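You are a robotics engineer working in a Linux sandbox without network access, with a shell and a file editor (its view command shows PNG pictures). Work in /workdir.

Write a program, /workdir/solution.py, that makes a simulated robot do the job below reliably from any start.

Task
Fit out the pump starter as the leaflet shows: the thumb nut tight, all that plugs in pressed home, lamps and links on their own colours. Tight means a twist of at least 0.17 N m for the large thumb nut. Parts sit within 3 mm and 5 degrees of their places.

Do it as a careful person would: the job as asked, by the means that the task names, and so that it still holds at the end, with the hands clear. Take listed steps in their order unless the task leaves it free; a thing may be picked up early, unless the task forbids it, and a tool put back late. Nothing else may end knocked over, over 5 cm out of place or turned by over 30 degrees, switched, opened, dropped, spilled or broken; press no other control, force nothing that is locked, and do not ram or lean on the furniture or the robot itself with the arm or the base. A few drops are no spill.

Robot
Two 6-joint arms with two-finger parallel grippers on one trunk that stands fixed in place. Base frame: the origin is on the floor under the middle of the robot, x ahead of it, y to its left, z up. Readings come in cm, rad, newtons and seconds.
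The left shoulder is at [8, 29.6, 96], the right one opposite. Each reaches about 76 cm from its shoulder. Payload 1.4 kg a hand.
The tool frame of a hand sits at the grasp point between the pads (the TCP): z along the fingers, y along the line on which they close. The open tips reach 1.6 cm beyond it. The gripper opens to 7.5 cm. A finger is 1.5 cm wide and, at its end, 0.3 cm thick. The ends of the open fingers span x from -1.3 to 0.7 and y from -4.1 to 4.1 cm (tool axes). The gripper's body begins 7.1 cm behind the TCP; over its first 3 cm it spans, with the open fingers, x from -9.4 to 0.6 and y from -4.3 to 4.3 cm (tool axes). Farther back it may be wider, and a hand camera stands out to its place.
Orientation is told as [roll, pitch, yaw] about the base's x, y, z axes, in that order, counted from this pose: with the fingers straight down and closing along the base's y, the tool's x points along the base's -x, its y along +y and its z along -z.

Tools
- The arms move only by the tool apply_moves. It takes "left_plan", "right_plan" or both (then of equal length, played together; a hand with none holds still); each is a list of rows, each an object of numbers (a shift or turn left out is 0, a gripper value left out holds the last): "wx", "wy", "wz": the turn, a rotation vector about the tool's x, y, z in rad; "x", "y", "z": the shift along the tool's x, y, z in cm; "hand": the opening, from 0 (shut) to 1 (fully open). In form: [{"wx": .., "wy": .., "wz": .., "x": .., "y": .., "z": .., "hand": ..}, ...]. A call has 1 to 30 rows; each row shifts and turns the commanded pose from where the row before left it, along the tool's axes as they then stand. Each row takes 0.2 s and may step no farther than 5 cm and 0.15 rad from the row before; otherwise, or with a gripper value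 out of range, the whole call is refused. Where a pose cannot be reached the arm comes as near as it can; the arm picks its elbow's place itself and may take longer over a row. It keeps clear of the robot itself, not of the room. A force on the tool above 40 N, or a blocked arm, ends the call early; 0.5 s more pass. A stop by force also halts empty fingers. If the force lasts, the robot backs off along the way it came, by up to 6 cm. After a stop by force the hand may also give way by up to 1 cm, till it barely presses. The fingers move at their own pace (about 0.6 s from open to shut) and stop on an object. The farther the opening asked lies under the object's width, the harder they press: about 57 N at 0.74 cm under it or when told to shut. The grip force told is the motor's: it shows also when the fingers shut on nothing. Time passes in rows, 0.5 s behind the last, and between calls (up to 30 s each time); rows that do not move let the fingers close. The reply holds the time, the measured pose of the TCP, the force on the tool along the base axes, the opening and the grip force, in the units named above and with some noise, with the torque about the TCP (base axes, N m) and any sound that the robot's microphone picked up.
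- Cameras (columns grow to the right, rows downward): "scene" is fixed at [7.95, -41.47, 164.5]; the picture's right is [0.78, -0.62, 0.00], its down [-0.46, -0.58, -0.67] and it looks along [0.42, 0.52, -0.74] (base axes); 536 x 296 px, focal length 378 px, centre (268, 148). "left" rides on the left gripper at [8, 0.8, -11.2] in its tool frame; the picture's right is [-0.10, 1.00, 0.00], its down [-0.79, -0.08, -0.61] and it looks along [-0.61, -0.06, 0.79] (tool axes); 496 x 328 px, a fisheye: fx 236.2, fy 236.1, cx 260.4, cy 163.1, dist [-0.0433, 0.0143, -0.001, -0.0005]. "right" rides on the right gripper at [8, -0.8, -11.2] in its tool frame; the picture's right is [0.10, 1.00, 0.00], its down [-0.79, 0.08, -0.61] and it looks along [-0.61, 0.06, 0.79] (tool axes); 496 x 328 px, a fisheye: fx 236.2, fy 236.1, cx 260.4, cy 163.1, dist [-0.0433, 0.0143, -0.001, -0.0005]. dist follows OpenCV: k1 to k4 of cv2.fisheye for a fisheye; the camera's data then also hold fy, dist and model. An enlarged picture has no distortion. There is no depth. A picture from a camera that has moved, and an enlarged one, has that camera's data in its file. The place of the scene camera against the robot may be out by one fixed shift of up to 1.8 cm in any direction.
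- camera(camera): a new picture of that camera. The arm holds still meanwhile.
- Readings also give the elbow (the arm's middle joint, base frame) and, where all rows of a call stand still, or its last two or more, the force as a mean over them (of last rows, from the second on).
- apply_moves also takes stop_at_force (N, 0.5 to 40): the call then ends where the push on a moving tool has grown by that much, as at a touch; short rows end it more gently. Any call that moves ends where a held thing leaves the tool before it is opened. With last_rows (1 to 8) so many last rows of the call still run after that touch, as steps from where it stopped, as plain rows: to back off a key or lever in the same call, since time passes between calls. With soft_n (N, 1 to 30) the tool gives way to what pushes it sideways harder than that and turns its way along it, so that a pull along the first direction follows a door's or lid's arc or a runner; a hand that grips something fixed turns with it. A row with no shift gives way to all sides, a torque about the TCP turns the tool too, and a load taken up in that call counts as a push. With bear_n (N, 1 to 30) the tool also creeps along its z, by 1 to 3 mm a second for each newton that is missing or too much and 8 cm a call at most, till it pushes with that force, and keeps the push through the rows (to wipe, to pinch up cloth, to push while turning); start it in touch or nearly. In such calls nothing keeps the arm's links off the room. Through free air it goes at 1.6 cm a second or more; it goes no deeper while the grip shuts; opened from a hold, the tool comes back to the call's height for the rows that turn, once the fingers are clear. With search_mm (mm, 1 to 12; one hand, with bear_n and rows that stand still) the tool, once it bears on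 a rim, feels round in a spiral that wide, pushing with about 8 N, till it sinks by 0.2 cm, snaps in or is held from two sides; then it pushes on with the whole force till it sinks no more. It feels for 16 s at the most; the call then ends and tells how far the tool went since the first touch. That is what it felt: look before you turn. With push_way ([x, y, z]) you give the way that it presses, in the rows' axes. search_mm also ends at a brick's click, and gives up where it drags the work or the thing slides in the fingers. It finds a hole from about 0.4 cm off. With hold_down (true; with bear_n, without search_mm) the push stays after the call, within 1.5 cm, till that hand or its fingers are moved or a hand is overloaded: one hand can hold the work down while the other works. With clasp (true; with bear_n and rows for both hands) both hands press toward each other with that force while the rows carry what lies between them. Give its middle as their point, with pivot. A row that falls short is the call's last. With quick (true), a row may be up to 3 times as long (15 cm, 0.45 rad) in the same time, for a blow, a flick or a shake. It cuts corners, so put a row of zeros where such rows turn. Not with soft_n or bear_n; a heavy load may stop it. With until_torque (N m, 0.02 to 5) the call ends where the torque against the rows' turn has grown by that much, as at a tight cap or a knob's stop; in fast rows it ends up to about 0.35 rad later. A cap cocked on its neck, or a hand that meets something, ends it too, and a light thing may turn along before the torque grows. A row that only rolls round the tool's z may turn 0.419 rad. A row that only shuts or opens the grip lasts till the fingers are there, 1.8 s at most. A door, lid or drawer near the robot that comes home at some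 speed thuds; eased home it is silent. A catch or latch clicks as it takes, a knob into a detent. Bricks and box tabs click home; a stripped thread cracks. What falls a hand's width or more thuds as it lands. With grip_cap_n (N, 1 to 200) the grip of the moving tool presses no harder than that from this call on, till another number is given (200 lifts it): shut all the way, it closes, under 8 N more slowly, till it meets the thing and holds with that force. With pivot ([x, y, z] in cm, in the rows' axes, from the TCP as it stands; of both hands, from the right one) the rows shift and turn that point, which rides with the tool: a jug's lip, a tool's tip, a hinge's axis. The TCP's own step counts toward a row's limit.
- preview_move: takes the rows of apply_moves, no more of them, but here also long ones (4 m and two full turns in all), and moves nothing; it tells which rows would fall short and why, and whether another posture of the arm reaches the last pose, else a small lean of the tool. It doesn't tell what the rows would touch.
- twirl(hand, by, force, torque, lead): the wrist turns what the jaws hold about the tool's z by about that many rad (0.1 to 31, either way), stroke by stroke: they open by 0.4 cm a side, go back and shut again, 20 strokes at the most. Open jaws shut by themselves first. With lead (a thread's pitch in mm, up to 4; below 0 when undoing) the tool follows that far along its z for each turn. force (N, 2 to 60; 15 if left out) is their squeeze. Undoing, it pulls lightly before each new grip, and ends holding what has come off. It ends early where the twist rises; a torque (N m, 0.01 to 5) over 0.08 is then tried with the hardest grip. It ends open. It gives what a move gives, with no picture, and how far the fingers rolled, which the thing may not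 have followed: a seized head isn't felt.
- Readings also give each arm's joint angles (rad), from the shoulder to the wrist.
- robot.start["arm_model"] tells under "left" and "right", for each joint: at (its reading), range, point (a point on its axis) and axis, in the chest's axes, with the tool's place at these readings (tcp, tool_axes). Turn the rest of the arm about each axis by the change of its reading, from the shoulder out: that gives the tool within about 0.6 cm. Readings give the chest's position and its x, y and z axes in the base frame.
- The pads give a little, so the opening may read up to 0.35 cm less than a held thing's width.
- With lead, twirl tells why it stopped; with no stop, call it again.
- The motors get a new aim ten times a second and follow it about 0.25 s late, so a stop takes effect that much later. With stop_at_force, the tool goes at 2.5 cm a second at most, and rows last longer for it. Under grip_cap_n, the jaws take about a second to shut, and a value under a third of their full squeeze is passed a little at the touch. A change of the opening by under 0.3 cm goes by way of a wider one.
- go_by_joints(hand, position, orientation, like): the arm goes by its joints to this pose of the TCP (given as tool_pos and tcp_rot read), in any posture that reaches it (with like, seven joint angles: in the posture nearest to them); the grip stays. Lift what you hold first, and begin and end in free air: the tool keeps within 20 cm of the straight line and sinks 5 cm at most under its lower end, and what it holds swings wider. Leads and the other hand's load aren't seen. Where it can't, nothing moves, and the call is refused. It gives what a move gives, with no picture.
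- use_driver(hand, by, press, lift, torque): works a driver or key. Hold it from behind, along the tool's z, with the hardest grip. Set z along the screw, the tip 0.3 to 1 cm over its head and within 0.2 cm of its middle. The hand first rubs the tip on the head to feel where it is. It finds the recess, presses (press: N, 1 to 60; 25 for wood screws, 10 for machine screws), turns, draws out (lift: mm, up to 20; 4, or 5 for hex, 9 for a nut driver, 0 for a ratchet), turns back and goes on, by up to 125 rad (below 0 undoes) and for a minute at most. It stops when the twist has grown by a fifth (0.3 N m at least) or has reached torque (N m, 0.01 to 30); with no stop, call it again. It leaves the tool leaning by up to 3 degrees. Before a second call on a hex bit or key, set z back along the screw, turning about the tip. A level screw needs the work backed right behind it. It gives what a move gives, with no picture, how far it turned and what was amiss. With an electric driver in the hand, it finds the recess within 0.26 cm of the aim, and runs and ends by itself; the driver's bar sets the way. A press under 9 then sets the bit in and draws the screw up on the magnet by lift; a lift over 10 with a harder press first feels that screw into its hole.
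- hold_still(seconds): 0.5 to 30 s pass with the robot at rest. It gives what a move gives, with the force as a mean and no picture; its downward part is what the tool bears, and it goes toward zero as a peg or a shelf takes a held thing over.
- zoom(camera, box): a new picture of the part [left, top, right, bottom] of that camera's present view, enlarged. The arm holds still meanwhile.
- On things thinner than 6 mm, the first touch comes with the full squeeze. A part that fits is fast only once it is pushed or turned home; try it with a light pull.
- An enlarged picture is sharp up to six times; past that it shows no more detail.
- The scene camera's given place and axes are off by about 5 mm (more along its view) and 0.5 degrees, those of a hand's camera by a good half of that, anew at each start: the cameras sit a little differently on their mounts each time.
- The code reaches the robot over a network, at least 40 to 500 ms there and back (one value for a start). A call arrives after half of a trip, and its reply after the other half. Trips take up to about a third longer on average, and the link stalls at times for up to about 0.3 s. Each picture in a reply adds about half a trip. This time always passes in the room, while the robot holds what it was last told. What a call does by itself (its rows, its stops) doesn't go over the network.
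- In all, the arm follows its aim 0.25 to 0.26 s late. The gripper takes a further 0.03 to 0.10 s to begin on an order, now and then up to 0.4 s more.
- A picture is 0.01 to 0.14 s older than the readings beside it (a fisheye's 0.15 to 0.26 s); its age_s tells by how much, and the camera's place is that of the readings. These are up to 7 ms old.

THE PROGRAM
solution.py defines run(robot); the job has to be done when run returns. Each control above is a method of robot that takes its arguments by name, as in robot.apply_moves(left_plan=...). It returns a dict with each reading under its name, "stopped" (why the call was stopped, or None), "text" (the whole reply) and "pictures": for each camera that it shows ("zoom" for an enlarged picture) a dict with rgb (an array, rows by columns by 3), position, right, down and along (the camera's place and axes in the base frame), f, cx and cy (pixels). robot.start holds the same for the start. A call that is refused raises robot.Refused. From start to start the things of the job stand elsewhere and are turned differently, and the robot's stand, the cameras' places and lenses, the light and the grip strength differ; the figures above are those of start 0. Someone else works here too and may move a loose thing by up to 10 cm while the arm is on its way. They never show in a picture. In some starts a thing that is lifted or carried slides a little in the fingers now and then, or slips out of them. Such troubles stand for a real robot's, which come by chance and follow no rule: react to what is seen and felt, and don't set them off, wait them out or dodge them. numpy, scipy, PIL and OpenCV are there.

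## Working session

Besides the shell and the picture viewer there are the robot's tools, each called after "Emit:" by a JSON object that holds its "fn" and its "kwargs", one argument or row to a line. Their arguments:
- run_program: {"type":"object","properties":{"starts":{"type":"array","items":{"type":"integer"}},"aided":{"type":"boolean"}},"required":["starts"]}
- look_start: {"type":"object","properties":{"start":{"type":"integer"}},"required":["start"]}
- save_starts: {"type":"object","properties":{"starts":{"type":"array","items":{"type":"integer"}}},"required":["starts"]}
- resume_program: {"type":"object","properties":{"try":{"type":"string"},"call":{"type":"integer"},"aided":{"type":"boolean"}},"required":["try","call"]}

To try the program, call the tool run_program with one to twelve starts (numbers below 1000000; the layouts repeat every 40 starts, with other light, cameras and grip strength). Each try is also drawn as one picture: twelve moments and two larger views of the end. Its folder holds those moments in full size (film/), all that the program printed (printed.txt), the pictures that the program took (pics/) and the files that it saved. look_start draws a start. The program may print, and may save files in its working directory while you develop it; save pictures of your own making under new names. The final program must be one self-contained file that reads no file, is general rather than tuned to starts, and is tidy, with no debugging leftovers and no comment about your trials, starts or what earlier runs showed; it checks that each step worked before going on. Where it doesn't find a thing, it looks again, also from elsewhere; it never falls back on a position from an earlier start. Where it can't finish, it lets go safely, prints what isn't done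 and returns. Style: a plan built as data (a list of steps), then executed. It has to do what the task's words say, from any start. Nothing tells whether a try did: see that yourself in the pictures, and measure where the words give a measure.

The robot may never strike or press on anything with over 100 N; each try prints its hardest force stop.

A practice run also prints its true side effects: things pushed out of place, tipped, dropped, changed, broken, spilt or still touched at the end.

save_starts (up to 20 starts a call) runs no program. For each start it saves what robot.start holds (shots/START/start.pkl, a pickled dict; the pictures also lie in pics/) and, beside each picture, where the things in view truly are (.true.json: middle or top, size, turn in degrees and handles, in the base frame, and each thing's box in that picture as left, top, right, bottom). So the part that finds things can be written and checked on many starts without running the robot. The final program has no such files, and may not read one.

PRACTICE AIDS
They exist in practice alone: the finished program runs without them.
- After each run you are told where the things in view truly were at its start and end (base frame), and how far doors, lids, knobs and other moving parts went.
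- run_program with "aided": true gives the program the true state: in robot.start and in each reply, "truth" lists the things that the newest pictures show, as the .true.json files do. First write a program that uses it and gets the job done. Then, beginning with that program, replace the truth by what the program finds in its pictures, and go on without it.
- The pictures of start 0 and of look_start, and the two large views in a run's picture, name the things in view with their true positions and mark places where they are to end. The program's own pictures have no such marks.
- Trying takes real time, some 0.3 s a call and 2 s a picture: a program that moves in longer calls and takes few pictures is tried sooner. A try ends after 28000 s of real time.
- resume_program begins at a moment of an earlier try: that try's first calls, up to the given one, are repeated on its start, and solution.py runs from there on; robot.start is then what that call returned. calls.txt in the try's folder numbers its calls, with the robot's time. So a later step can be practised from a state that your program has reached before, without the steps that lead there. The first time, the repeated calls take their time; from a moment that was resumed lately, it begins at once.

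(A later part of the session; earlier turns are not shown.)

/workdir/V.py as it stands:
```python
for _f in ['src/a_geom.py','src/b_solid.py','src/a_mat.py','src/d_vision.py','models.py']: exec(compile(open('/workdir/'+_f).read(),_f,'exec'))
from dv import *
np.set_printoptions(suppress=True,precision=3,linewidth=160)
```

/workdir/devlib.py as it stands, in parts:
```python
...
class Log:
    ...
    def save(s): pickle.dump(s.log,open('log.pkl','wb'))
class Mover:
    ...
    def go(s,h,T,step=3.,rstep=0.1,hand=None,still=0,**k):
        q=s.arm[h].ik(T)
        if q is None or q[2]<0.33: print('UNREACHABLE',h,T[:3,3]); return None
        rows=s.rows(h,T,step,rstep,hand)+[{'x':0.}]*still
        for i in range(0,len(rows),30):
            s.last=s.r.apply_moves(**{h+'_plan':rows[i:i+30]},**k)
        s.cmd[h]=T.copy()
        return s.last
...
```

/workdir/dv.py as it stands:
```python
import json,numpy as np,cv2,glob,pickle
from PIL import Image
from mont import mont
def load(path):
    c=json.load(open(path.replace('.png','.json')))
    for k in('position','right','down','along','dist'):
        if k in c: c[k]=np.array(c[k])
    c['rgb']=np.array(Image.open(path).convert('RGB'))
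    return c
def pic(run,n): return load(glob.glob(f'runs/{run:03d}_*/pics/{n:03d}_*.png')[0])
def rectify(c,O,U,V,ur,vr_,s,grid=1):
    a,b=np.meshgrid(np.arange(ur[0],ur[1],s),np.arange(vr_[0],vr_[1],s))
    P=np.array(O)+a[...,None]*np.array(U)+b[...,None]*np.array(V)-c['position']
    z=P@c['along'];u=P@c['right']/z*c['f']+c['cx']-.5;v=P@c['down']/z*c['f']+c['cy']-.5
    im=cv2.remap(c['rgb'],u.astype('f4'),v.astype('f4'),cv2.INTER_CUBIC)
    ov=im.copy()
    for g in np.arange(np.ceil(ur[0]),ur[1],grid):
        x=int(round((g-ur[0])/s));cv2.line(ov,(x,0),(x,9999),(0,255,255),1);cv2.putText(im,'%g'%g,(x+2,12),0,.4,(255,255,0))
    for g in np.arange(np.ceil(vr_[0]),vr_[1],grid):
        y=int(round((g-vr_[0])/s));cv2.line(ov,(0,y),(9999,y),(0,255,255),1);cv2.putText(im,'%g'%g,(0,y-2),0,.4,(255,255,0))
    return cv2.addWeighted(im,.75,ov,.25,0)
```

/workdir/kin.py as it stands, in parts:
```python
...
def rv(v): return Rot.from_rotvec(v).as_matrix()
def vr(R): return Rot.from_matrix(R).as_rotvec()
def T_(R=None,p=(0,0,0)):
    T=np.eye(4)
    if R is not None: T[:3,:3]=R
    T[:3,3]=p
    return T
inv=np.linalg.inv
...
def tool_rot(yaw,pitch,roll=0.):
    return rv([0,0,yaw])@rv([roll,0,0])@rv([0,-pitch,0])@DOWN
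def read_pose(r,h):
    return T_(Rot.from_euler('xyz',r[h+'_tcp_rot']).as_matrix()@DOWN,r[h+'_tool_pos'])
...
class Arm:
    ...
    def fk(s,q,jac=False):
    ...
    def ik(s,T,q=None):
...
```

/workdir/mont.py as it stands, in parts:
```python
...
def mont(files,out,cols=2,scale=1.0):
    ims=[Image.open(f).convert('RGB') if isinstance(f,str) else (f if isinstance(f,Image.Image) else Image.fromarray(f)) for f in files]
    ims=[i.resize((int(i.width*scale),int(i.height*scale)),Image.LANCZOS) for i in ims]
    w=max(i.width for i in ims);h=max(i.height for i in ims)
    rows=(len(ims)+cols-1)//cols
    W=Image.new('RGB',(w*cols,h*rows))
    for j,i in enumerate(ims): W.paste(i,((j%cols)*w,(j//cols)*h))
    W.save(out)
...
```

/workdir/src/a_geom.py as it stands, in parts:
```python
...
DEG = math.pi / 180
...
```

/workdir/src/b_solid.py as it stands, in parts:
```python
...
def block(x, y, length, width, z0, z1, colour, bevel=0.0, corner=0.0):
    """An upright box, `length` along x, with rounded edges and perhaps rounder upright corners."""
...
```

```bash
cd /workdir; cat > t9.py <<'E'
from V import *
from scipy.optimize import minimize
D=pickle.load(open('err.pkl','rb'))
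def feats(q,Jm,P,R):
    Rt=R[:3,:3];B=np.zeros((6,6));B[:3,:3]=Rt;B[3:,3:]=Rt
    # gravity torque from point masses at elbow, wrist, tool
    ax=Jm[3:].T; pts=[(P[2],1.,2),(P[4],1.,4),(R[:3,3]-10*Rt[:,2],1.,6)]
    tau=np.array([sum(m*np.cross(p-P[i],[0,0,-1])@ax[i] for p,m,n in pts if i<n) for i in range(6)])/30
    return B,Jm,Jm*tau,Jm*np.sin(q),Jm*np.cos(q)
F={k:[feats(q,Jm,P,R) for q,e,Jm,P,R,_ in v] for k,v in D.items()}
names='toolpos toolrot joff sag harm rbfpos rbfrot noisepos noiserot jnoise basepos baserot meansag'.split()
def K(k,h):
    h=dict(zip(names,np.exp(h)));f=F[k];n=len(f);q=np.array([x[0] for x in D[k]])
    st=lambda i:np.vstack([x[i] for x in f])
    B=st(0)*np.r_[[h['toolpos']]*3,[h['toolrot']]*3]
    M=B@B.T+h['joff']**2*st(1)@st(1).T+h['sag']**2*st(2)@st(2).T+h['harm']**2*(st(3)@st(3).T+st(4)@st(4).T)
    S=np.vstack([np.block([[np.eye(3)*h['basepos'],np.cross(np.eye(3),x[4][:3,3]-[60,8,74]).T*-h['baserot']],[np.zeros((3,3)),np.eye(3)*h['baserot']]]) for x in D[k]])
    M+=S@S.T
    r=np.exp(-.5*((q[:,None]-q[None])**2).sum(-1)/.7**2)
    M+=np.kron(r,np.diag([h['rbfpos']**2]*3+[h['rbfrot']**2]*3))+np.kron(np.eye(n),np.diag([h['noisepos']**2]*3+[h['noiserot']**2]*3))
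    for i,x in enumerate(f): M[6*i:6*i+6,6*i:6*i+6]+=h['jnoise']**2*x[1]@x[1].T
    return M
def nll(h):
    t=0
    for k in D:
        y=np.concatenate([x[1] for x in D[k]]);M=K(k,h);t+=.5*y@np.linalg.solve(M,y)+.5*np.linalg.slogdet(M)[1]
    return t
h0=np.log([.3,.04,.005,.003,.002,.05,.002,.05,.002,.001,.1,.002,1])
r=minimize(nll,h0,method='L-BFGS-B',bounds=[(-10,1)]*13,options=dict(maxiter=40))
print(r.fun,dict(zip(names,np.exp(r.x).round(4))))
res=[]
for k in D:
    y=np.concatenate([x[1] for x in D[k]]);Ki=inv(K(k,r.x));a=Ki@y
    for i in range(len(D[k])): s=slice(6*i,6*i+6);res.append(np.linalg.solve(Ki[s,s],a[s]))
res=np.array(res);print('LOO',res[:,:3].std(0),res[:,3:].std(0)/DEG)
for k in D:
    e=np.array([np.r_[x[4][:3,:3].T@x[1][:3],x[4][:3,:3].T@x[1][3:]/DEG] for x in D[k]]);print(k,e.mean(0).round(2),e.std(0).round(2))
E
OMP_NUM_THREADS=1 python3 t9.py
```

```text
-2261.01625637275 {'toolpos': np.float64(0.2081), 'toolrot': np.float64(0.0026), 'joff': np.float64(0.0214), 'sag': np.float64(0.0019), 'harm': np.float64(0.0033), 'rbfpos': np.float64(0.1322), 'rbfrot': np.float64(0.0032), 'noisepos': np.float64(0.0002), 'noiserot': np.float64(0.0014), 'jnoise': np.float64(0.0006), 'basepos': np.float64(0.4769), 'baserot': np.float64(0.0034), 'meansag': np.float64(1.0)}
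LOO [0.121 0.141 0.085] [0.183 0.253 0.15 ]
(0, 'left') [ 0.54  0.13 -0.36 -1.   -0.25 -0.29] [0.05 0.17 0.12 0.39 0.72 0.15]
(0, 'right') [0.05 0.02 0.52 1.26 0.85 1.97] [0.5  0.19 0.16 0.74 1.58 0.74]
(1, 'left') [ 0.07 -0.64 -0.64  0.53 -2.6  -6.12] [0.15 0.26 0.18 0.75 0.59 0.64]
(1, 'right') [ 0.37 -0.24 -0.23  0.4   1.52 -1.16] [0.14 0.15 0.18 0.39 0.18 0.35]
(10, 'left') [ 1.02  0.82  0.69 -1.34  4.25  2.67] [0.39 0.44 0.26 1.21 0.82 1.04]
(10, 'right') [ 0.2  -0.64  0.68  0.33  1.18 -1.72] [0.1  0.13 0.14 0.33 0.29 0.3 ]
(14, 'left') [ 0.34  0.47  0.59 -0.1   1.39 -0.81] [0.18 0.29 0.25 0.49 0.15 0.43]
(14, 'right') [ 0.71 -0.42  0.52  0.48  2.23  1.07] [0.2  0.16 0.21 0.6  0.39 0.52]
(18, 'left') [ 0.14 -0.21 -0.4  -1.49 -0.32 -2.12] [0.12 0.11 0.08 0.25 0.57 0.06]
(18, 'right') [ 0.23  0.1  -0.17  2.04  0.1  -1.51] [0.13 0.12 0.07 0.13 0.75 0.2 ]
(2, 'left') [-0.25 -0.31 -0.44  0.42 -2.86  0.54] [0.15 0.19 0.16 0.67 0.31 0.49]
(2, 'right') [ 0.01 -0.17  0.4   1.54  0.32 -3.55] [0.05 0.12 0.08 0.08 0.55 0.15]
(23, 'left') [ 0.73 -0.03 -0.48 -0.99  0.13  1.72] [0.09 0.14 0.09 0.15 0.47 0.13]
(23, 'right') [ 0.09  0.29  0.21  0.64 -1.13 -0.32] [0.08 0.16 0.06 0.12 0.4  0.15]
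(3, 'left') [ 0.58  0.06  0.53 -0.93  2.47  0.25] [0.26 0.29 0.2  0.69 0.56 0.6 ]
(3, 'right') [ 0.32 -0.45  0.1  -0.42  1.79 -0.26] [0.15 0.15 0.2  0.39 0.08 0.37]
(7, 'left') [ 0.06  0.43  0.04 -0.91  1.05 -0.33] [0.2  0.22 0.15 0.49 0.46 0.4 ]
(7, 'right') [ 0.49 -0.69  0.02  0.54  1.58  0.61] [0.14 0.14 0.15 0.37 0.27 0.33]
```

```bash
cd /workdir; cat > e4.py <<'E'
def run(robot):
    robot=Log(robot); m=Mover(robot); d=np.radians; out=[]
    try:
        h='left';A=m.arm[h]
        T0=T_(tool_rot(d(-10),d(38)),(58,14,88));m.go(h,T0,still=2);q0=A.ik(T0)
        seq=list(np.arange(0,.031,.003))+list(np.arange(.027,-.031,-.003))+list(np.arange(-.027,.001,.003))+[0,0,0]
        for s in seq:
            q=q0+s*np.array([1,-1,1,1,1,1]);r=m.go(h,A.fk(q));out.append((q,np.array(r[h+'_joint angles'])[J],A.ik(read_pose(r,h),q0),r[h+'_force'],r[h+'_torque'],r['clock']))
        print(r['text'][:900]);print({k:v for k,v in r.items() if k.startswith('left')})
        r=robot.hold_still(seconds=5);out.append((q,np.array(r[h+'_joint angles'])[J],A.ik(read_pose(r,h),q0),r[h+'_force'],r[h+'_torque'],r['clock']))
        pickle.dump(out,open('hyst.pkl','wb'))
        for h in('left','right'):
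            m.go(h,T_(tool_rot(0,d(10)),(34,28 if h=='left' else -28,100)))
        for h in('left','right'):
          s=1 if h=='left' else -1
          m.go(h,T_(tool_rot(d(-s*35),d(-25)),(38,s*8,88)),still=2)
          for w,box in((1,[170,105,350,245]),(.5,[200,120,320,240]),(0,[218,130,302,214])):
            m.go(h,m.cmd[h],hand=w,still=5);robot.tag=('fingers',h);robot.zoom(camera=h,box=box);robot.tag=None
          m.go(h,T_(tool_rot(0,d(10)),(34,28*s,100)))
    finally: robot.save()
E
cat kin.py devlib.py e4.py > solution.py
```

```text
(no output)
```

Emit:
{"fn": "run_program", "kwargs": {
  "starts": [1,2,10]
}}

```text
start 1: the program ran to its end; ended at 68 s after 62 calls; force stops 0; side effects: none; picture: runs/007_start1/film.png
truly, at the start (base frame, cm): start capacitor middle [59.9, 27.9, 77.6], turned -93.0 degrees; run capacitor middle [69.0, 26.8, 77.6], turned -87.0 degrees; capacitor strap middle [69.1, -15.7, 76.0], turned -108.0 degrees; fuse carrier middle [50.1, 34.4, 76.5], turned -86.0 degrees; plug-in relay middle [42.4, 33.8, 76.7], turned -86.0 degrees; fuse carrier middle [50.5, 28.8, 76.5], turned -86.0 degrees; plug-in relay middle [42.8, 28.2, 76.7], turned -86.0 degrees; red pilot lamp middle [47.1, -10.0, 76.3], turned -77.0 degrees; red link plug middle [42.3, -15.8, 76.2], turned -77.0 degrees; yellow pilot lamp middle [48.1, -14.3, 76.3], turned -77.0 degrees; yellow link plug middle [40.3, -6.8, 76.2], turned -77.0 degrees; green pilot lamp middle [46.2, -5.7, 76.3], turned -77.0 degrees; blue link plug middle [41.3, -11.3, 76.2], turned -77.0 degrees; large thumb nut middle [60.7, -16.1, 74.7], turned -85.0 degrees; brown mailer left front ear middle [41.8, -39.5, 74.1], turned to -0.0 degrees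 (shut 90.0, open 0.0); fuse block middle [46.7, 31.3, 74.7], turned -86.0 degrees
truly, at the end (base frame, cm): start capacitor middle [59.9, 27.9, 77.6], turned -93.0 degrees; run capacitor middle [69.0, 26.8, 77.6], turned -87.0 degrees; capacitor strap middle [69.1, -15.7, 76.0], turned -108.0 degrees; fuse carrier middle [50.1, 34.4, 76.5], turned -86.0 degrees; plug-in relay middle [42.4, 33.8, 76.7], turned -86.0 degrees; fuse carrier middle [50.5, 28.8, 76.5], turned -86.0 degrees; plug-in relay middle [42.8, 28.2, 76.7], turned -86.0 degrees; red pilot lamp middle [47.1, -10.0, 76.3], turned -77.0 degrees; red link plug middle [42.3, -15.8, 76.2], turned -77.0 degrees; yellow pilot lamp middle [48.1, -14.3, 76.3], turned -77.0 degrees; yellow link plug middle [40.3, -6.8, 76.2], turned -77.0 degrees; green pilot lamp middle [46.2, -5.7, 76.3], turned -77.0 degrees; blue link plug middle [41.3, -11.3, 76.2], turned -77.0 degrees; large thumb nut middle [60.7, -16.1, 74.7], turned -85.0 degrees; fuse block middle [46.7, 31.3, 74.7], turned -86.0 degrees; brown mailer left front ear middle [41.8, -39.5, 74.1], turned to -0.0 degrees (shut 90.0, open 0.0)
truly, parts that move: brown mailer left front ear turns from 90 (shut) to 0 (open) degrees: -0 at the start, -0 to -0 on the way, -0 at the end
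clock: 42.2
left_tool_pos: [58.14, 14.19, 87.38]
left_tcp_rot: [-0.004, -0.656, -0.171]
left_force: [3.0, -1.0, -0.3]
left_mean force: [2.96, -0.85, -0.29]
left_torque: [-0.05, -0.04, -0.04]
left_width: 7.49
left_grip_force: 0.1
left_joint angles: [0.311, 0.707, 0.0, 1.384, 0.398, 1.653, 0.11]
left_elbow: [24.26, 24.18, 116.04]
right_tool_pos: [29.36, -41.08, 99.36]
right_tcp_rot: [-0.01, 0.009, -0.001]
right_force: [-0.2, -0.1, -0.8]
right_mean force: [-0.02, 0.4, 0.31]
right_torque: [0.0, 0.01, -0.02]
right_width: 7.51
right_grip_force: 0.1
right_joint angles: [-0.374, 0.106, 0.0, 1.662, 1.379, 1.583, -0.37]
right_elbow: [10.69, -31.57, 122.49]
left joints allow a turn about the tool's z of: [2.094, -1.92]
chest position: [-0.0, -0.0, 96.01]
chest axes: [[1.0, 0.0, 0.0], [0.0, 1.0, 0.0], [0.0, 0.0, 1.0]]
{'left_tool_pos': [58.14, 14.19, 87.38], 'left_tcp_rot': [-0.004, -0.656, -0.171], 'left_force': [3.0, -1.0, -0.3], 'left_mean force': [2.96, -0.85, -0.29], 'left_torque': [-0.05, -0.04, -0.04], 'left_width': 7.49, 'left_grip_force': 0.1, 'left_joint angles': [0.311, 0.707, 0.0, 1.384, 0.398, 1.653, 0.11], 'left_elbow': [24.26, 24.18, 116.04], "left joints allow a turn about the tool's z of": [2.094, -1.92]}
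UNREACHABLE left [38.  8. 88.]
UNREACHABLE right [38. -8. 88.]

start 2: the program ran to its end; ended at 68 s after 62 calls; force stops 0; side effects: none; picture: runs/007_start2/film.png
truly, at the start (base frame, cm): start capacitor middle [58.1, 38.5, 77.6], turned -73.0 degrees; run capacitor middle [65.7, 31.8, 77.6], turned -104.0 degrees; capacitor strap middle [66.7, -9.9, 76.0], turned -115.0 degrees; fuse carrier middle [50.7, 29.8, 76.5], turned -55.0 degrees; plug-in relay middle [44.3, 25.4, 76.7], turned -55.0 degrees; fuse carrier middle [53.9, 25.2, 76.5], turned -55.0 degrees; plug-in relay middle [47.5, 20.8, 76.7], turned -55.0 degrees; red pilot lamp middle [52.7, -15.4, 76.3], turned -86.0 degrees; red link plug middle [47.1, -20.4, 76.2], turned -86.0 degrees; yellow pilot lamp middle [53.1, -19.8, 76.3], turned -86.0 degrees; yellow link plug middle [46.4, -11.3, 76.2], turned -86.0 degrees; green pilot lamp middle [52.4, -11.0, 76.3], turned -86.0 degrees; blue link plug middle [46.8, -15.9, 76.2], turned -86.0 degrees; large thumb nut middle [59.3, -8.6, 74.7], turned -105.0 degrees; fuse block middle [49.4, 25.5, 74.7], turned -55.0 degrees; lamp block middle [49.8, -15.6, 74.7], turned -86.0 degrees
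truly, at the end (base frame, cm): start capacitor middle [58.1, 38.5, 77.6], turned -73.0 degrees; run capacitor middle [65.7, 31.8, 77.6], turned -104.0 degrees; capacitor strap middle [66.7, -9.9, 76.0], turned -115.0 degrees; fuse carrier middle [50.7, 29.8, 76.5], turned -55.0 degrees; plug-in relay middle [44.3, 25.4, 76.7], turned -55.0 degrees; fuse carrier middle [53.9, 25.2, 76.5], turned -55.0 degrees; plug-in relay middle [47.5, 20.8, 76.7], turned -55.0 degrees; red pilot lamp middle [52.7, -15.4, 76.3], turned -86.0 degrees; red link plug middle [47.1, -20.4, 76.2], turned -86.0 degrees; yellow pilot lamp middle [53.1, -19.8, 76.3], turned -86.0 degrees; yellow link plug middle [46.4, -11.3, 76.2], turned -86.0 degrees; green pilot lamp middle [52.4, -11.0, 76.3], turned -86.0 degrees; blue link plug middle [46.8, -15.9, 76.2], turned -86.0 degrees; large thumb nut middle [59.3, -8.6, 74.7], turned -105.0 degrees; brown mailer left front ear middle [41.8, -39.5, 74.1], turned to -0.0 degrees (shut 90.0, open 0.0); fuse block middle [49.4, 25.5, 74.7], turned -55.0 degrees
truly, parts that move: brown mailer left front ear turns from 90 (shut) to 0 (open) degrees: -0 at the start, -0 to -0 on the way, -0 at the end
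clock: 41.5
left_tool_pos: [58.14, 14.1, 87.39]
left_tcp_rot: [-0.005, -0.662, -0.176]
left_force: [3.3, -0.6, -0.5]
left_mean force: [3.01, -0.63, -0.02]
left_torque: [-0.02, 0.01, -0.03]
left_width: 7.47
left_grip_force: 0.0
left_joint angles: [0.311, 0.705, 0.0, 1.389, 0.389, 1.648, 0.106]
left_elbow: [24.36, 24.34, 116.41]
right_tool_pos: [26.51, -6.14, 99.69]
right_tcp_rot: [0.009, 0.002, 0.002]
right_force: [-0.3, -0.3, -0.7]
right_mean force: [-0.18, 0.18, -0.13]
right_torque: [0.01, 0.0, 0.04]
right_width: 7.53
right_grip_force: 0.0
right_joint angles: [0.761, 0.279, 0.0, 1.44, 1.419, 1.564, 0.759]
right_elbow: [12.93, -23.37, 121.53]
left joints allow a turn about the tool's z of: [2.094, -1.92]
chest position: [0.0, -0.02, 96.0]
chest axes: [[1.0, 0.0, 0.0], [0.0, 1.0, 0.0], [0.0, 0.0, 1.0]]
{'left_tool_pos': [58.14, 14.1, 87.39], 'left_tcp_rot': [-0.005, -0.662, -0.176], 'left_force': [3.3, -0.6, -0.5], 'left_mean force': [3.01, -0.63, -0.02], 'left_torque': [-0.02, 0.01, -0.03], 'left_width': 7.47, 'left_grip_force': 0.0, 'left_joint angles': [0.311, 0.705, 0.0, 1.389, 0.389, 1.648, 0.106], 'left_elbow': [24.36, 24.34, 116.41], "left joints allow a turn about the tool's z of": [2.094, -1.92]}
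UNREACHABLE left [38.  8. 88.]
UNREACHABLE right [38. -8. 88.]

start 10: the program ran to its end; ended at 74 s after 62 calls; force stops 0; side effects: none; picture: runs/007_start10/film.png
truly, at the start (base frame, cm): start capacitor middle [64.7, 37.8, 77.6], turned -88.0 degrees; run capacitor middle [65.7, 31.9, 77.6], turned -104.0 degrees; capacitor strap middle [66.8, -16.9, 76.0], turned -101.0 degrees; fuse carrier middle [55.7, 32.0, 76.5], turned -109.0 degrees; plug-in relay middle [48.3, 34.6, 76.7], turned -109.0 degrees; fuse carrier middle [53.9, 26.8, 76.5], turned -109.0 degrees; plug-in relay middle [46.5, 29.3, 76.7], turned -109.0 degrees; red pilot lamp middle [47.9, -14.9, 76.3], turned -113.0 degrees; red link plug middle [40.6, -16.7, 76.2], turned -113.0 degrees; yellow pilot lamp middle [46.2, -18.9, 76.3], turned -113.0 degrees; yellow link plug middle [44.2, -8.3, 76.2], turned -113.0 degrees; green pilot lamp middle [49.7, -10.8, 76.3], turned -113.0 degrees; blue link plug middle [42.4, -12.5, 76.2], turned -113.0 degrees; large thumb nut middle [58.3, -9.8, 74.7], turned -83.0 degrees; lamp block middle [45.2, -13.7, 74.7], turned -113.0 degrees; fuse block middle [51.4, 30.6, 74.7], turned -109.0 degrees
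truly, at the end (base frame, cm): start capacitor middle [64.7, 37.8, 77.6], turned -88.0 degrees; run capacitor middle [65.7, 31.9, 77.6], turned -104.0 degrees; capacitor strap middle [66.8, -16.9, 76.0], turned -101.0 degrees; fuse carrier middle [55.7, 32.0, 76.5], turned -109.0 degrees; plug-in relay middle [48.3, 34.6, 76.7], turned -109.0 degrees; fuse carrier middle [53.9, 26.8, 76.5], turned -109.0 degrees; plug-in relay middle [46.5, 29.3, 76.7], turned -109.0 degrees; red pilot lamp middle [47.9, -14.9, 76.3], turned -113.0 degrees; red link plug middle [40.6, -16.7, 76.2], turned -113.0 degrees; yellow pilot lamp middle [46.2, -18.9, 76.3], turned -113.0 degrees; yellow link plug middle [44.2, -8.3, 76.2], turned -113.0 degrees; green pilot lamp middle [49.7, -10.8, 76.3], turned -113.0 degrees; blue link plug middle [42.4, -12.5, 76.2], turned -113.0 degrees; large thumb nut middle [58.3, -9.8, 74.7], turned -83.0 degrees; brown mailer left front ear middle [41.8, -39.5, 74.1], turned to -0.0 degrees (shut 90.0, open 0.0); fuse block middle [51.4, 30.6, 74.7], turned -109.0 degrees
truly, parts that move: brown mailer left front ear turns from 90 (shut) to 0 (open) degrees: -0 at the start, -0 to -0 on the way, -0 at the end
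clock: 46.2
left_tool_pos: [57.77, 14.18, 87.14]
left_tcp_rot: [-0.005, -0.642, -0.173]
left_force: [1.0, 0.3, -1.7]
left_mean force: [-0.27, 0.52, -0.9]
left_torque: [-0.03, -0.03, -0.05]
left_width: 7.51
left_grip_force: 0.3
left_joint angles: [0.311, 0.705, 0.0, 1.391, 0.407, 1.648, 0.11]
left_elbow: [24.0, 24.14, 116.01]
right_tool_pos: [26.46, -6.32, 101.96]
right_tcp_rot: [0.009, 0.0, 0.003]
right_force: [0.1, 0.2, -0.3]
right_mean force: [-0.02, -0.13, -0.21]
right_torque: [-0.02, 0.02, -0.01]
right_width: 7.52
right_grip_force: 0.1
right_joint angles: [0.757, 0.284, 0.0, 1.342, 1.51, 1.564, 0.754]
right_elbow: [12.7, -23.49, 121.46]
left joints allow a turn about the tool's z of: [2.094, -1.92]
chest position: [-0.0, 0.0, 96.01]
chest axes: [[1.0, 0.0, 0.0], [0.0, 1.0, 0.0], [0.0, 0.0, 1.0]]
{'left_tool_pos': [57.77, 14.18, 87.14], 'left_tcp_rot': [-0.005, -0.642, -0.173], 'left_force': [1.0, 0.3, -1.7], 'left_mean force': [-0.27, 0.52, -0.9], 'left_torque': [-0.03, -0.03, -0.05], 'left_width': 7.51, 'left_grip_force': 0.3, 'left_joint angles': [0.311, 0.705, 0.0, 1.391, 0.407, 1.648, 0.11], 'left_elbow': [24.0, 24.14, 116.01], "left joints allow a turn about the tool's z of": [2.094, -1.92]}
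UNREACHABLE left [38.  8. 88.]
UNREACHABLE right [38. -8. 88.]
```

```bash
cd /workdir; cat > plot.py <<'E'
import numpy as np,cv2
def plot(series,w=420,h=300,title=''):
    im=np.full((h,w,3),255,np.uint8);X=np.concatenate([np.asarray(s[0],float) for s in series]);Y=np.concatenate([np.asarray(s[1],float) for s in series])
    x0,x1,y0,y1=X.min(),X.max()+1e-9,Y.min(),Y.max()+1e-9
    f=lambda x,y:(int(45+(x-x0)/(x1-x0)*(w-55)),int(h-20-(y-y0)/(y1-y0)*(h-40)))
    for y in np.linspace(y0,y1,5): cv2.line(im,f(x0,y),f(x1,y),(225,225,225));cv2.putText(im,'%.3g'%y,(0,f(x0,y)[1]+3),0,.35,(0,0,0))
    for x in np.linspace(x0,x1,5): cv2.putText(im,'%.3g'%x,(f(x,y0)[0]-14,h-5),0,.35,(0,0,0))
    for s,c in zip(series,[(255,0,0),(0,150,0),(0,0,255),(200,120,0),(150,0,150),(0,150,150)]*9):
        P=[f(x,y) for x,y in zip(*s)]
        for a,b in zip(P,P[1:]): cv2.line(im,a,b,c,1,cv2.LINE_AA)
        for a in P: cv2.circle(im,a,2,c,-1)
    cv2.putText(im,title,(50,12),0,.45,(0,0,0));return im
E
python3 - <<'E'
from V import *
from plot import plot
H=[pickle.load(open(f'runs/007_start{s}/hyst.pkl','rb')) for s in(1,2,10)]
ims=[plot([([1000*(o[0][j]-h[0][0][j]) for o in h],[1000*(o[1][j]-h[0][0][j]) for o in h]) for h in H],title='joint %d mrad'%j) for j in range(6)]
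ims+=[plot([(range(len(h)),[o[3][j] for o in h]) for h in H],title='F%d'%j) for j in range(3)]
mont(ims,'v/a.png',3)
print(np.array([o[2]-o[1] for o in H[0]]).std(0), [o[5] for o in H[0]][:6])
mont(sorted(glob.glob('runs/007_start1/pics/*zoom.png')),'v/b.png',3,.8)
E
```

```text
[0.001 0.001 0.002 0.002 0.001 0.001] [3.9, 4.8, 5.7, 6.5, 7.4, 8.3]
```

View /workdir/v/a.png

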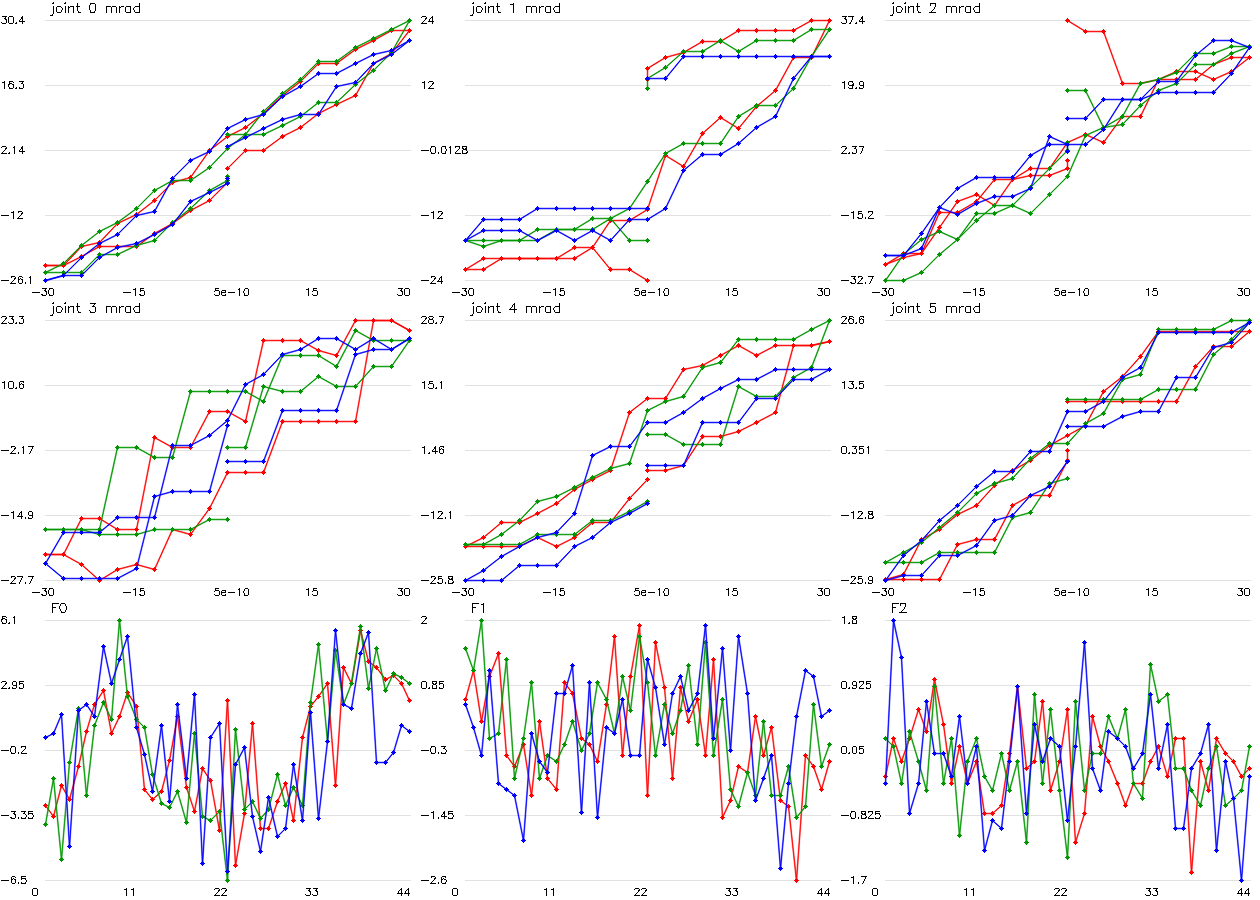

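View /workdir/v/b.png

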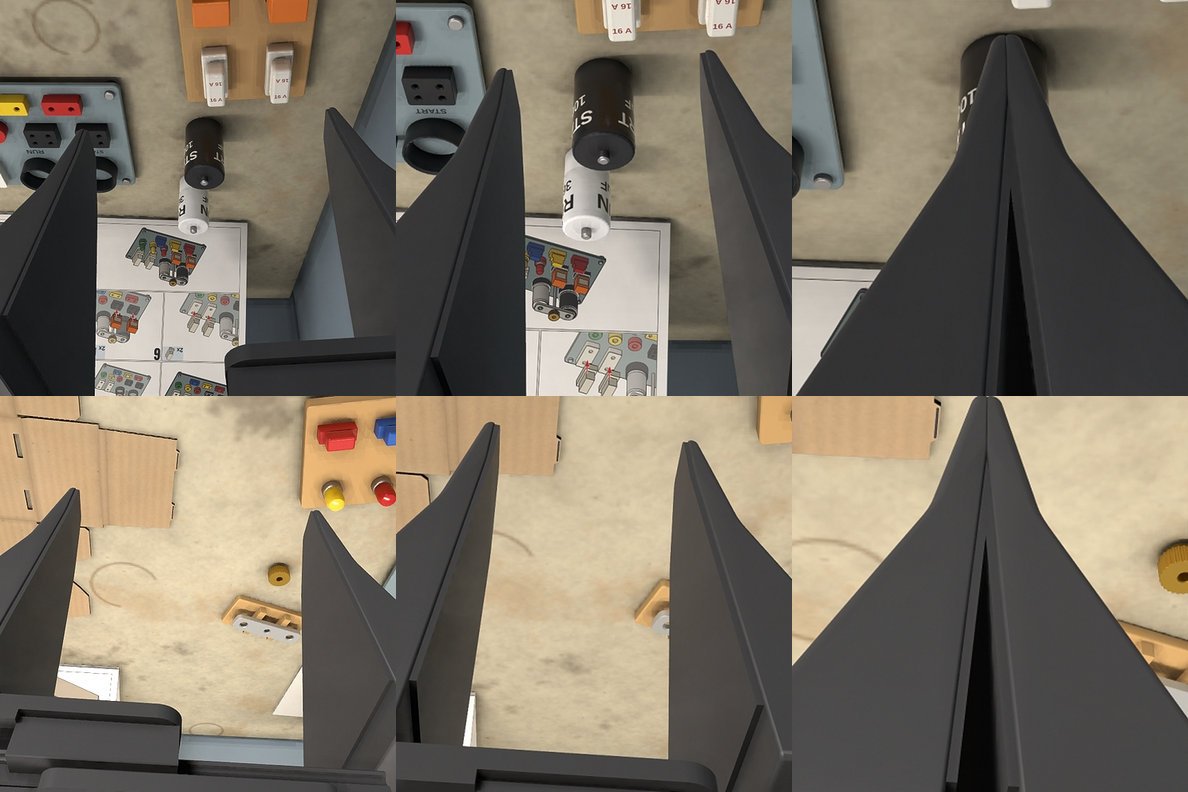

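```bash
cd /workdir; cat > e5.py <<'E'
def run(robot):
    robot=Log(robot); m=Mover(robot); d=np.radians; out={}
    h='left';A=m.arm[h]
    def err(T):
        M=read_pose(m.last,h);return np.r_[T[:3,3]-M[:3,3],vr(T[:3,:3]@M[:3,:3].T)]
    def add(C,e): return T_(rv(e[3:])@C[:3,:3],C[:3,3]+e[:3])
    def path(Ts):
        rows=[]
        for T in Ts: rows+=m.rows(h,T,4,.12);m.cmd[h]=T
        m.last=robot.apply_moves(left_plan=rows)
    up=lambda T,z:add(T,np.array([0,0,z,0,0,0.]))
    try:
        for T in [T_(tool_rot(d(-10),d(40)),(63,12,88)),T_(tool_rot(d(0),d(32)),(57,14,85)),T_(tool_rot(d(0),d(52)),(63,2,86))]:
            q0=A.ik(T)
            for meth in 'ABCD':
                m.go(h,add(T,np.array([-3,2,4,0,0,0.])));m.go(h,T,step=1.);E=[err(T)];C=T
                for it in range(7):
                    if meth=='A': C=add(C,E[-1]);path([C])
                    if meth=='D': C=add(C,.5*E[-1]);path([C])
                    if meth=='B':
                        if it: C=add(C,.7*E[-1])
                        path([up(C,z) for z in(1.5,2,2,1.5,1.1,.8,.5,.25,0)])
                    if meth=='C':
                        if it: C=add(C,.7*E[-1])
                        q=A.ik(C,q0);a=np.array([.008,-.025,-.012,.014,.012,.012])
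                        path([A.fk(q+a*k) for k in(1,1,-.8,-.8,.6,.6,-.45,-.45,.3,.3,-.15,-.15,0)])
                    E.append(err(T))
                out.setdefault(meth,[]).append(E)
        pickle.dump(out,open('fine.pkl','wb'))
    finally: robot.save()
E
cat kin.py devlib.py e5.py > solution.py
```

```text
(no output)
```

Emit:
{"fn": "run_program", "kwargs": {
  "starts": [1,10]
}}

```text
start 1: the program ran to its end; ended at 198 s after 108 calls; force stops 0; side effects: none; picture: runs/008_start1/film.png
truly, at the start (base frame, cm): start capacitor middle [59.9, 27.9, 77.6], turned -93.0 degrees; run capacitor middle [69.0, 26.8, 77.6], turned -87.0 degrees; capacitor strap middle [69.1, -15.7, 76.0], turned -108.0 degrees; fuse carrier middle [50.1, 34.4, 76.5], turned -86.0 degrees; plug-in relay middle [42.4, 33.8, 76.7], turned -86.0 degrees; fuse carrier middle [50.5, 28.8, 76.5], turned -86.0 degrees; plug-in relay middle [42.8, 28.2, 76.7], turned -86.0 degrees; red pilot lamp middle [47.1, -10.0, 76.3], turned -77.0 degrees; red link plug middle [42.3, -15.8, 76.2], turned -77.0 degrees; yellow pilot lamp middle [48.1, -14.3, 76.3], turned -77.0 degrees; yellow link plug middle [40.3, -6.8, 76.2], turned -77.0 degrees; green pilot lamp middle [46.2, -5.7, 76.3], turned -77.0 degrees; blue link plug middle [41.3, -11.3, 76.2], turned -77.0 degrees; large thumb nut middle [60.7, -16.1, 74.7], turned -85.0 degrees; brown mailer left front ear middle [41.8, -39.5, 74.1], turned to -0.0 degrees (shut 90.0, open 0.0); fuse block middle [46.7, 31.3, 74.7], turned -86.0 degrees
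truly, at the end (base frame, cm): start capacitor middle [59.9, 27.9, 77.6], turned -93.0 degrees; run capacitor middle [69.0, 26.8, 77.6], turned -87.0 degrees; capacitor strap middle [69.1, -15.7, 76.0], turned -108.0 degrees; fuse carrier middle [50.1, 34.4, 76.5], turned -86.0 degrees; plug-in relay middle [42.4, 33.8, 76.7], turned -86.0 degrees; fuse carrier middle [50.5, 28.8, 76.5], turned -86.0 degrees; plug-in relay middle [42.8, 28.2, 76.7], turned -86.0 degrees; red pilot lamp middle [47.1, -10.0, 76.3], turned -77.0 degrees; red link plug middle [42.3, -15.8, 76.2], turned -77.0 degrees; yellow pilot lamp middle [48.1, -14.3, 76.3], turned -77.0 degrees; yellow link plug middle [40.3, -6.8, 76.2], turned -77.0 degrees; green pilot lamp middle [46.2, -5.7, 76.3], turned -77.0 degrees; blue link plug middle [41.3, -11.3, 76.2], turned -77.0 degrees; large thumb nut middle [60.7, -16.1, 74.7], turned -85.0 degrees; strap rest middle [69.1, -15.7, 74.8], turned -108.0 degrees; lamp block middle [44.2, -10.6, 74.7], turned -77.0 degrees
truly, parts that move: brown mailer left front ear turns from 90 (shut) to 0 (open) degrees: -0 at the start, -0 to -0 on the way, -0 at the end

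start 10: the program ran to its end; ended at 206 s after 108 calls; force stops 0; side effects: none; picture: runs/008_start10/film.png
truly, at the start (base frame, cm): start capacitor middle [64.7, 37.8, 77.6], turned -88.0 degrees; run capacitor middle [65.7, 31.9, 77.6], turned -104.0 degrees; capacitor strap middle [66.8, -16.9, 76.0], turned -101.0 degrees; fuse carrier middle [55.7, 32.0, 76.5], turned -109.0 degrees; plug-in relay middle [48.3, 34.6, 76.7], turned -109.0 degrees; fuse carrier middle [53.9, 26.8, 76.5], turned -109.0 degrees; plug-in relay middle [46.5, 29.3, 76.7], turned -109.0 degrees; red pilot lamp middle [47.9, -14.9, 76.3], turned -113.0 degrees; red link plug middle [40.6, -16.7, 76.2], turned -113.0 degrees; yellow pilot lamp middle [46.2, -18.9, 76.3], turned -113.0 degrees; yellow link plug middle [44.2, -8.3, 76.2], turned -113.0 degrees; green pilot lamp middle [49.7, -10.8, 76.3], turned -113.0 degrees; blue link plug middle [42.4, -12.5, 76.2], turned -113.0 degrees; large thumb nut middle [58.3, -9.8, 74.7], turned -83.0 degrees; lamp block middle [45.2, -13.7, 74.7], turned -113.0 degrees; fuse block middle [51.4, 30.6, 74.7], turned -109.0 degrees
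truly, at the end (base frame, cm): start capacitor middle [64.7, 37.8, 77.6], turned -88.0 degrees; run capacitor middle [65.7, 31.9, 77.6], turned -104.0 degrees; capacitor strap middle [66.8, -16.9, 76.0], turned -101.0 degrees; fuse carrier middle [55.7, 32.0, 76.5], turned -109.0 degrees; plug-in relay middle [48.3, 34.6, 76.7], turned -109.0 degrees; fuse carrier middle [53.9, 26.8, 76.5], turned -109.0 degrees; plug-in relay middle [46.5, 29.3, 76.7], turned -109.0 degrees; red pilot lamp middle [47.9, -14.9, 76.3], turned -113.0 degrees; red link plug middle [40.6, -16.7, 76.2], turned -113.0 degrees; yellow pilot lamp middle [46.2, -18.9, 76.3], turned -113.0 degrees; yellow link plug middle [44.2, -8.3, 76.2], turned -113.0 degrees; green pilot lamp middle [49.7, -10.8, 76.3], turned -113.0 degrees; blue link plug middle [42.4, -12.5, 76.2], turned -113.0 degrees; large thumb nut middle [58.3, -9.8, 74.7], turned -83.0 degrees; strap rest middle [66.8, -16.9, 74.8], turned -101.0 degrees; pump starter leaflet middle [84.4, 13.7, 87.3], turned -77.0 degrees
```

```bash
cd /workdir; python3 - <<'E'
from V import *
H=[pickle.load(open(f'runs/008_start{s}/fine.pkl','rb')) for s in(1,10)]
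for k in 'ADBC':
    E=np.array(H[0][k]+H[1][k]);print(k)
    for e in E: print('  xy',' '.join('%5.2f,%5.2f'%tuple(x[:2]) for x in e),'| z',(e[-3:,2]).round(2),'rot',(norm(e[-3:,3:],axis=1)/DEG).round(1))
E
```

```text
A
  xy  0.42,-0.26 -0.20, 0.08 -0.23, 0.08 -0.14, 0.01 -0.03, 0.03 -0.02,-0.02  0.20,-0.02  0.10,-0.03 | z [0.17 0.31 0.08] rot [0.1 0.6 0.5]
  xy  0.50,-0.25 -0.17, 0.01 -0.19, 0.08 -0.16, 0.03 -0.01,-0.02  0.09,-0.07 -0.03,-0.03 -0.02, 0.00 | z [0.06 0.01 0.02] rot [0.4 0.2 0.2]
  xy  0.38,-0.28 -0.23, 0.08 -0.12, 0.06 -0.04,-0.01  0.14,-0.10  0.14,-0.12 -0.02, 0.02 -0.07, 0.04 | z [0.35 0.04 0.  ] rot [0.6 0.2 0.3]
  xy -0.09,-0.09  0.10, 0.03  0.07, 0.01 -0.09, 0.03 -0.11,-0.03  0.17,-0.07  0.16,-0.04 -0.13, 0.05 | z [0.91 0.57 0.08] rot [0.7 0.6 0.2]
  xy  0.42,-0.26 -0.10,-0.03 -0.10, 0.08 -0.05, 0.10 -0.07, 0.03 -0.07, 0.04  0.04, 0.01  0.15, 0.08 | z [0.   0.13 0.19] rot [0.1 0.2 0.3]
  xy  0.16,-0.17  0.11,-0.07 -0.03, 0.06 -0.10,-0.01 -0.06, 0.04  0.22,-0.06  0.24,-0.09 -0.04,-0.11 | z [0.86 0.74 0.23] rot [0.9 0.9 0.2]
D
  xy  0.49,-0.34  0.06,-0.09 -0.02,-0.03 -0.03,-0.02 -0.10, 0.06 -0.10, 0.02 -0.06, 0.09  0.02, 0.06 | z [-0.14 -0.13  0.  ] rot [0.4 0.4 0.1]
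  xy  0.63,-0.56  0.16,-0.25 -0.19,-0.05 -0.15, 0.02 -0.16, 0.07  0.00, 0.04 -0.01, 0.04  0.00, 0.05 | z [ 0.   -0.01 -0.01] rot [0.3 0.3 0.2]
  xy  0.49,-0.27  0.04,-0.09  0.05,-0.01 -0.05, 0.01 -0.04, 0.01 -0.04, 0.01 -0.02,-0.04 -0.01, 0.02 | z [-0.06 -0.01 -0.05] rot [0.1 0.3 0.2]
  xy  0.18,-0.31  0.07,-0.09 -0.03,-0.05  0.00,-0.01  0.00, 0.00 -0.02, 0.00 -0.01, 0.07 -0.01, 0.06 | z [-0.13 -0.1  -0.1 ] rot [0.  0.1 0.1]
  xy  0.32,-0.39  0.11,-0.21  0.08,-0.14  0.04, 0.03 -0.04, 0.06 -0.04, 0.07 -0.06, 0.02 -0.06, 0.06 | z [-0.09 -0.09 -0.1 ] rot [0.3 0.2 0.2]
  xy  0.25,-0.31  0.13,-0.14  0.07,-0.09  0.09,-0.02  0.00,-0.04  0.04, 0.01 -0.06, 0.04 -0.07, 0.03 | z [-0.03  0.02  0.01] rot [0.2 0.2 0.1]
B
  xy  0.44,-0.16 -0.03, 0.05 -0.01,-0.06  0.04,-0.10 -0.07, 0.04 -0.06,-0.05  0.09,-0.04  0.14,-0.07 | z [-0.01  0.41  0.43] rot [0.1 0.2 0.4]
  xy  0.58,-0.28  0.07,-0.13 -0.05,-0.05  0.01,-0.06 -0.06, 0.12 -0.03, 0.10  0.16,-0.13 -0.06, 0.07 | z [-0.01  0.36 -0.2 ] rot [0.2 0.5 0.2]
  xy  0.58,-0.40  0.24,-0.22  0.08, 0.01 -0.07,-0.05 -0.04, 0.06 -0.09,-0.07 -0.02,-0.04  0.06, 0.04 | z [0.15 0.17 0.29] rot [0.2 0.3 0.2]
  xy  0.03,-0.18 -0.06,-0.10  0.01, 0.05  0.12,-0.01 -0.06,-0.05  0.10,-0.06 -0.02, 0.06  0.04,-0.02 | z [ 0.44 -0.16  0.26] rot [0.4 0.3 0.3]
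  xy  0.40,-0.47  0.06,-0.20 -0.03, 0.05  0.12,-0.06 -0.01, 0.05  0.06,-0.04  0.10, 0.02 -0.13, 0.02 | z [ 0.13  0.23 -0.18] rot [0.2 0.1 0.1]
  xy  0.23,-0.23  0.19,-0.09  0.07,-0.13  0.00, 0.02  0.00, 0.04  0.06,-0.07 -0.13, 0.05  0.19,-0.10 | z [ 0.24 -0.2   0.7 ] rot [0.2 0.1 0.5]
C
  xy  0.58,-0.24  0.28,-0.10 -0.16, 0.13 -0.06,-0.10  0.21, 0.03  0.05, 0.02 -0.11, 0.05 -0.02, 0.13 | z [ 0.05 -0.55 -0.05] rot [0.1 0.6 0.4]
  xy  0.54,-0.36  0.39,-0.11 -0.03,-0.05 -0.13,-0.07  0.11,-0.01 -0.02,-0.06 -0.04, 0.02 -0.03, 0.08 | z [-0.51 -0.08 -0.04] rot [0.4 0.2 0.2]
  xy  0.32,-0.30  0.26,-0.18  0.18,-0.05  0.11,-0.01 -0.20,-0.04  0.03,-0.07  0.07, 0.01 -0.02,-0.13 | z [0.43 0.4  0.  ] rot [0.2 0.7 0.1]
  xy -0.10,-0.30  0.19,-0.13 -0.07, 0.05  0.04, 0.03  0.21, 0.03 -0.03,-0.01  0.00, 0.02 -0.06,-0.01 | z [-0.04 -0.22 -0.23] rot [0.3 0.3 0.2]
  xy  0.47,-0.52  0.18,-0.20  0.22,-0.14 -0.01, 0.05  0.07, 0.15  0.13, 0.06 -0.12,-0.01  0.12,-0.15 | z [ 0.03 -0.04  0.3 ] rot [0.3 0.1 0.4]
  xy  0.19,-0.18  0.45,-0.39 -0.01, 0.04  0.03,-0.08  0.01, 0.07 -0.14,-0.08  0.24,-0.07 -0.13, 0.15 | z [ 0.04  0.43 -0.3 ] rot [0.1 0.6 0.7]
```

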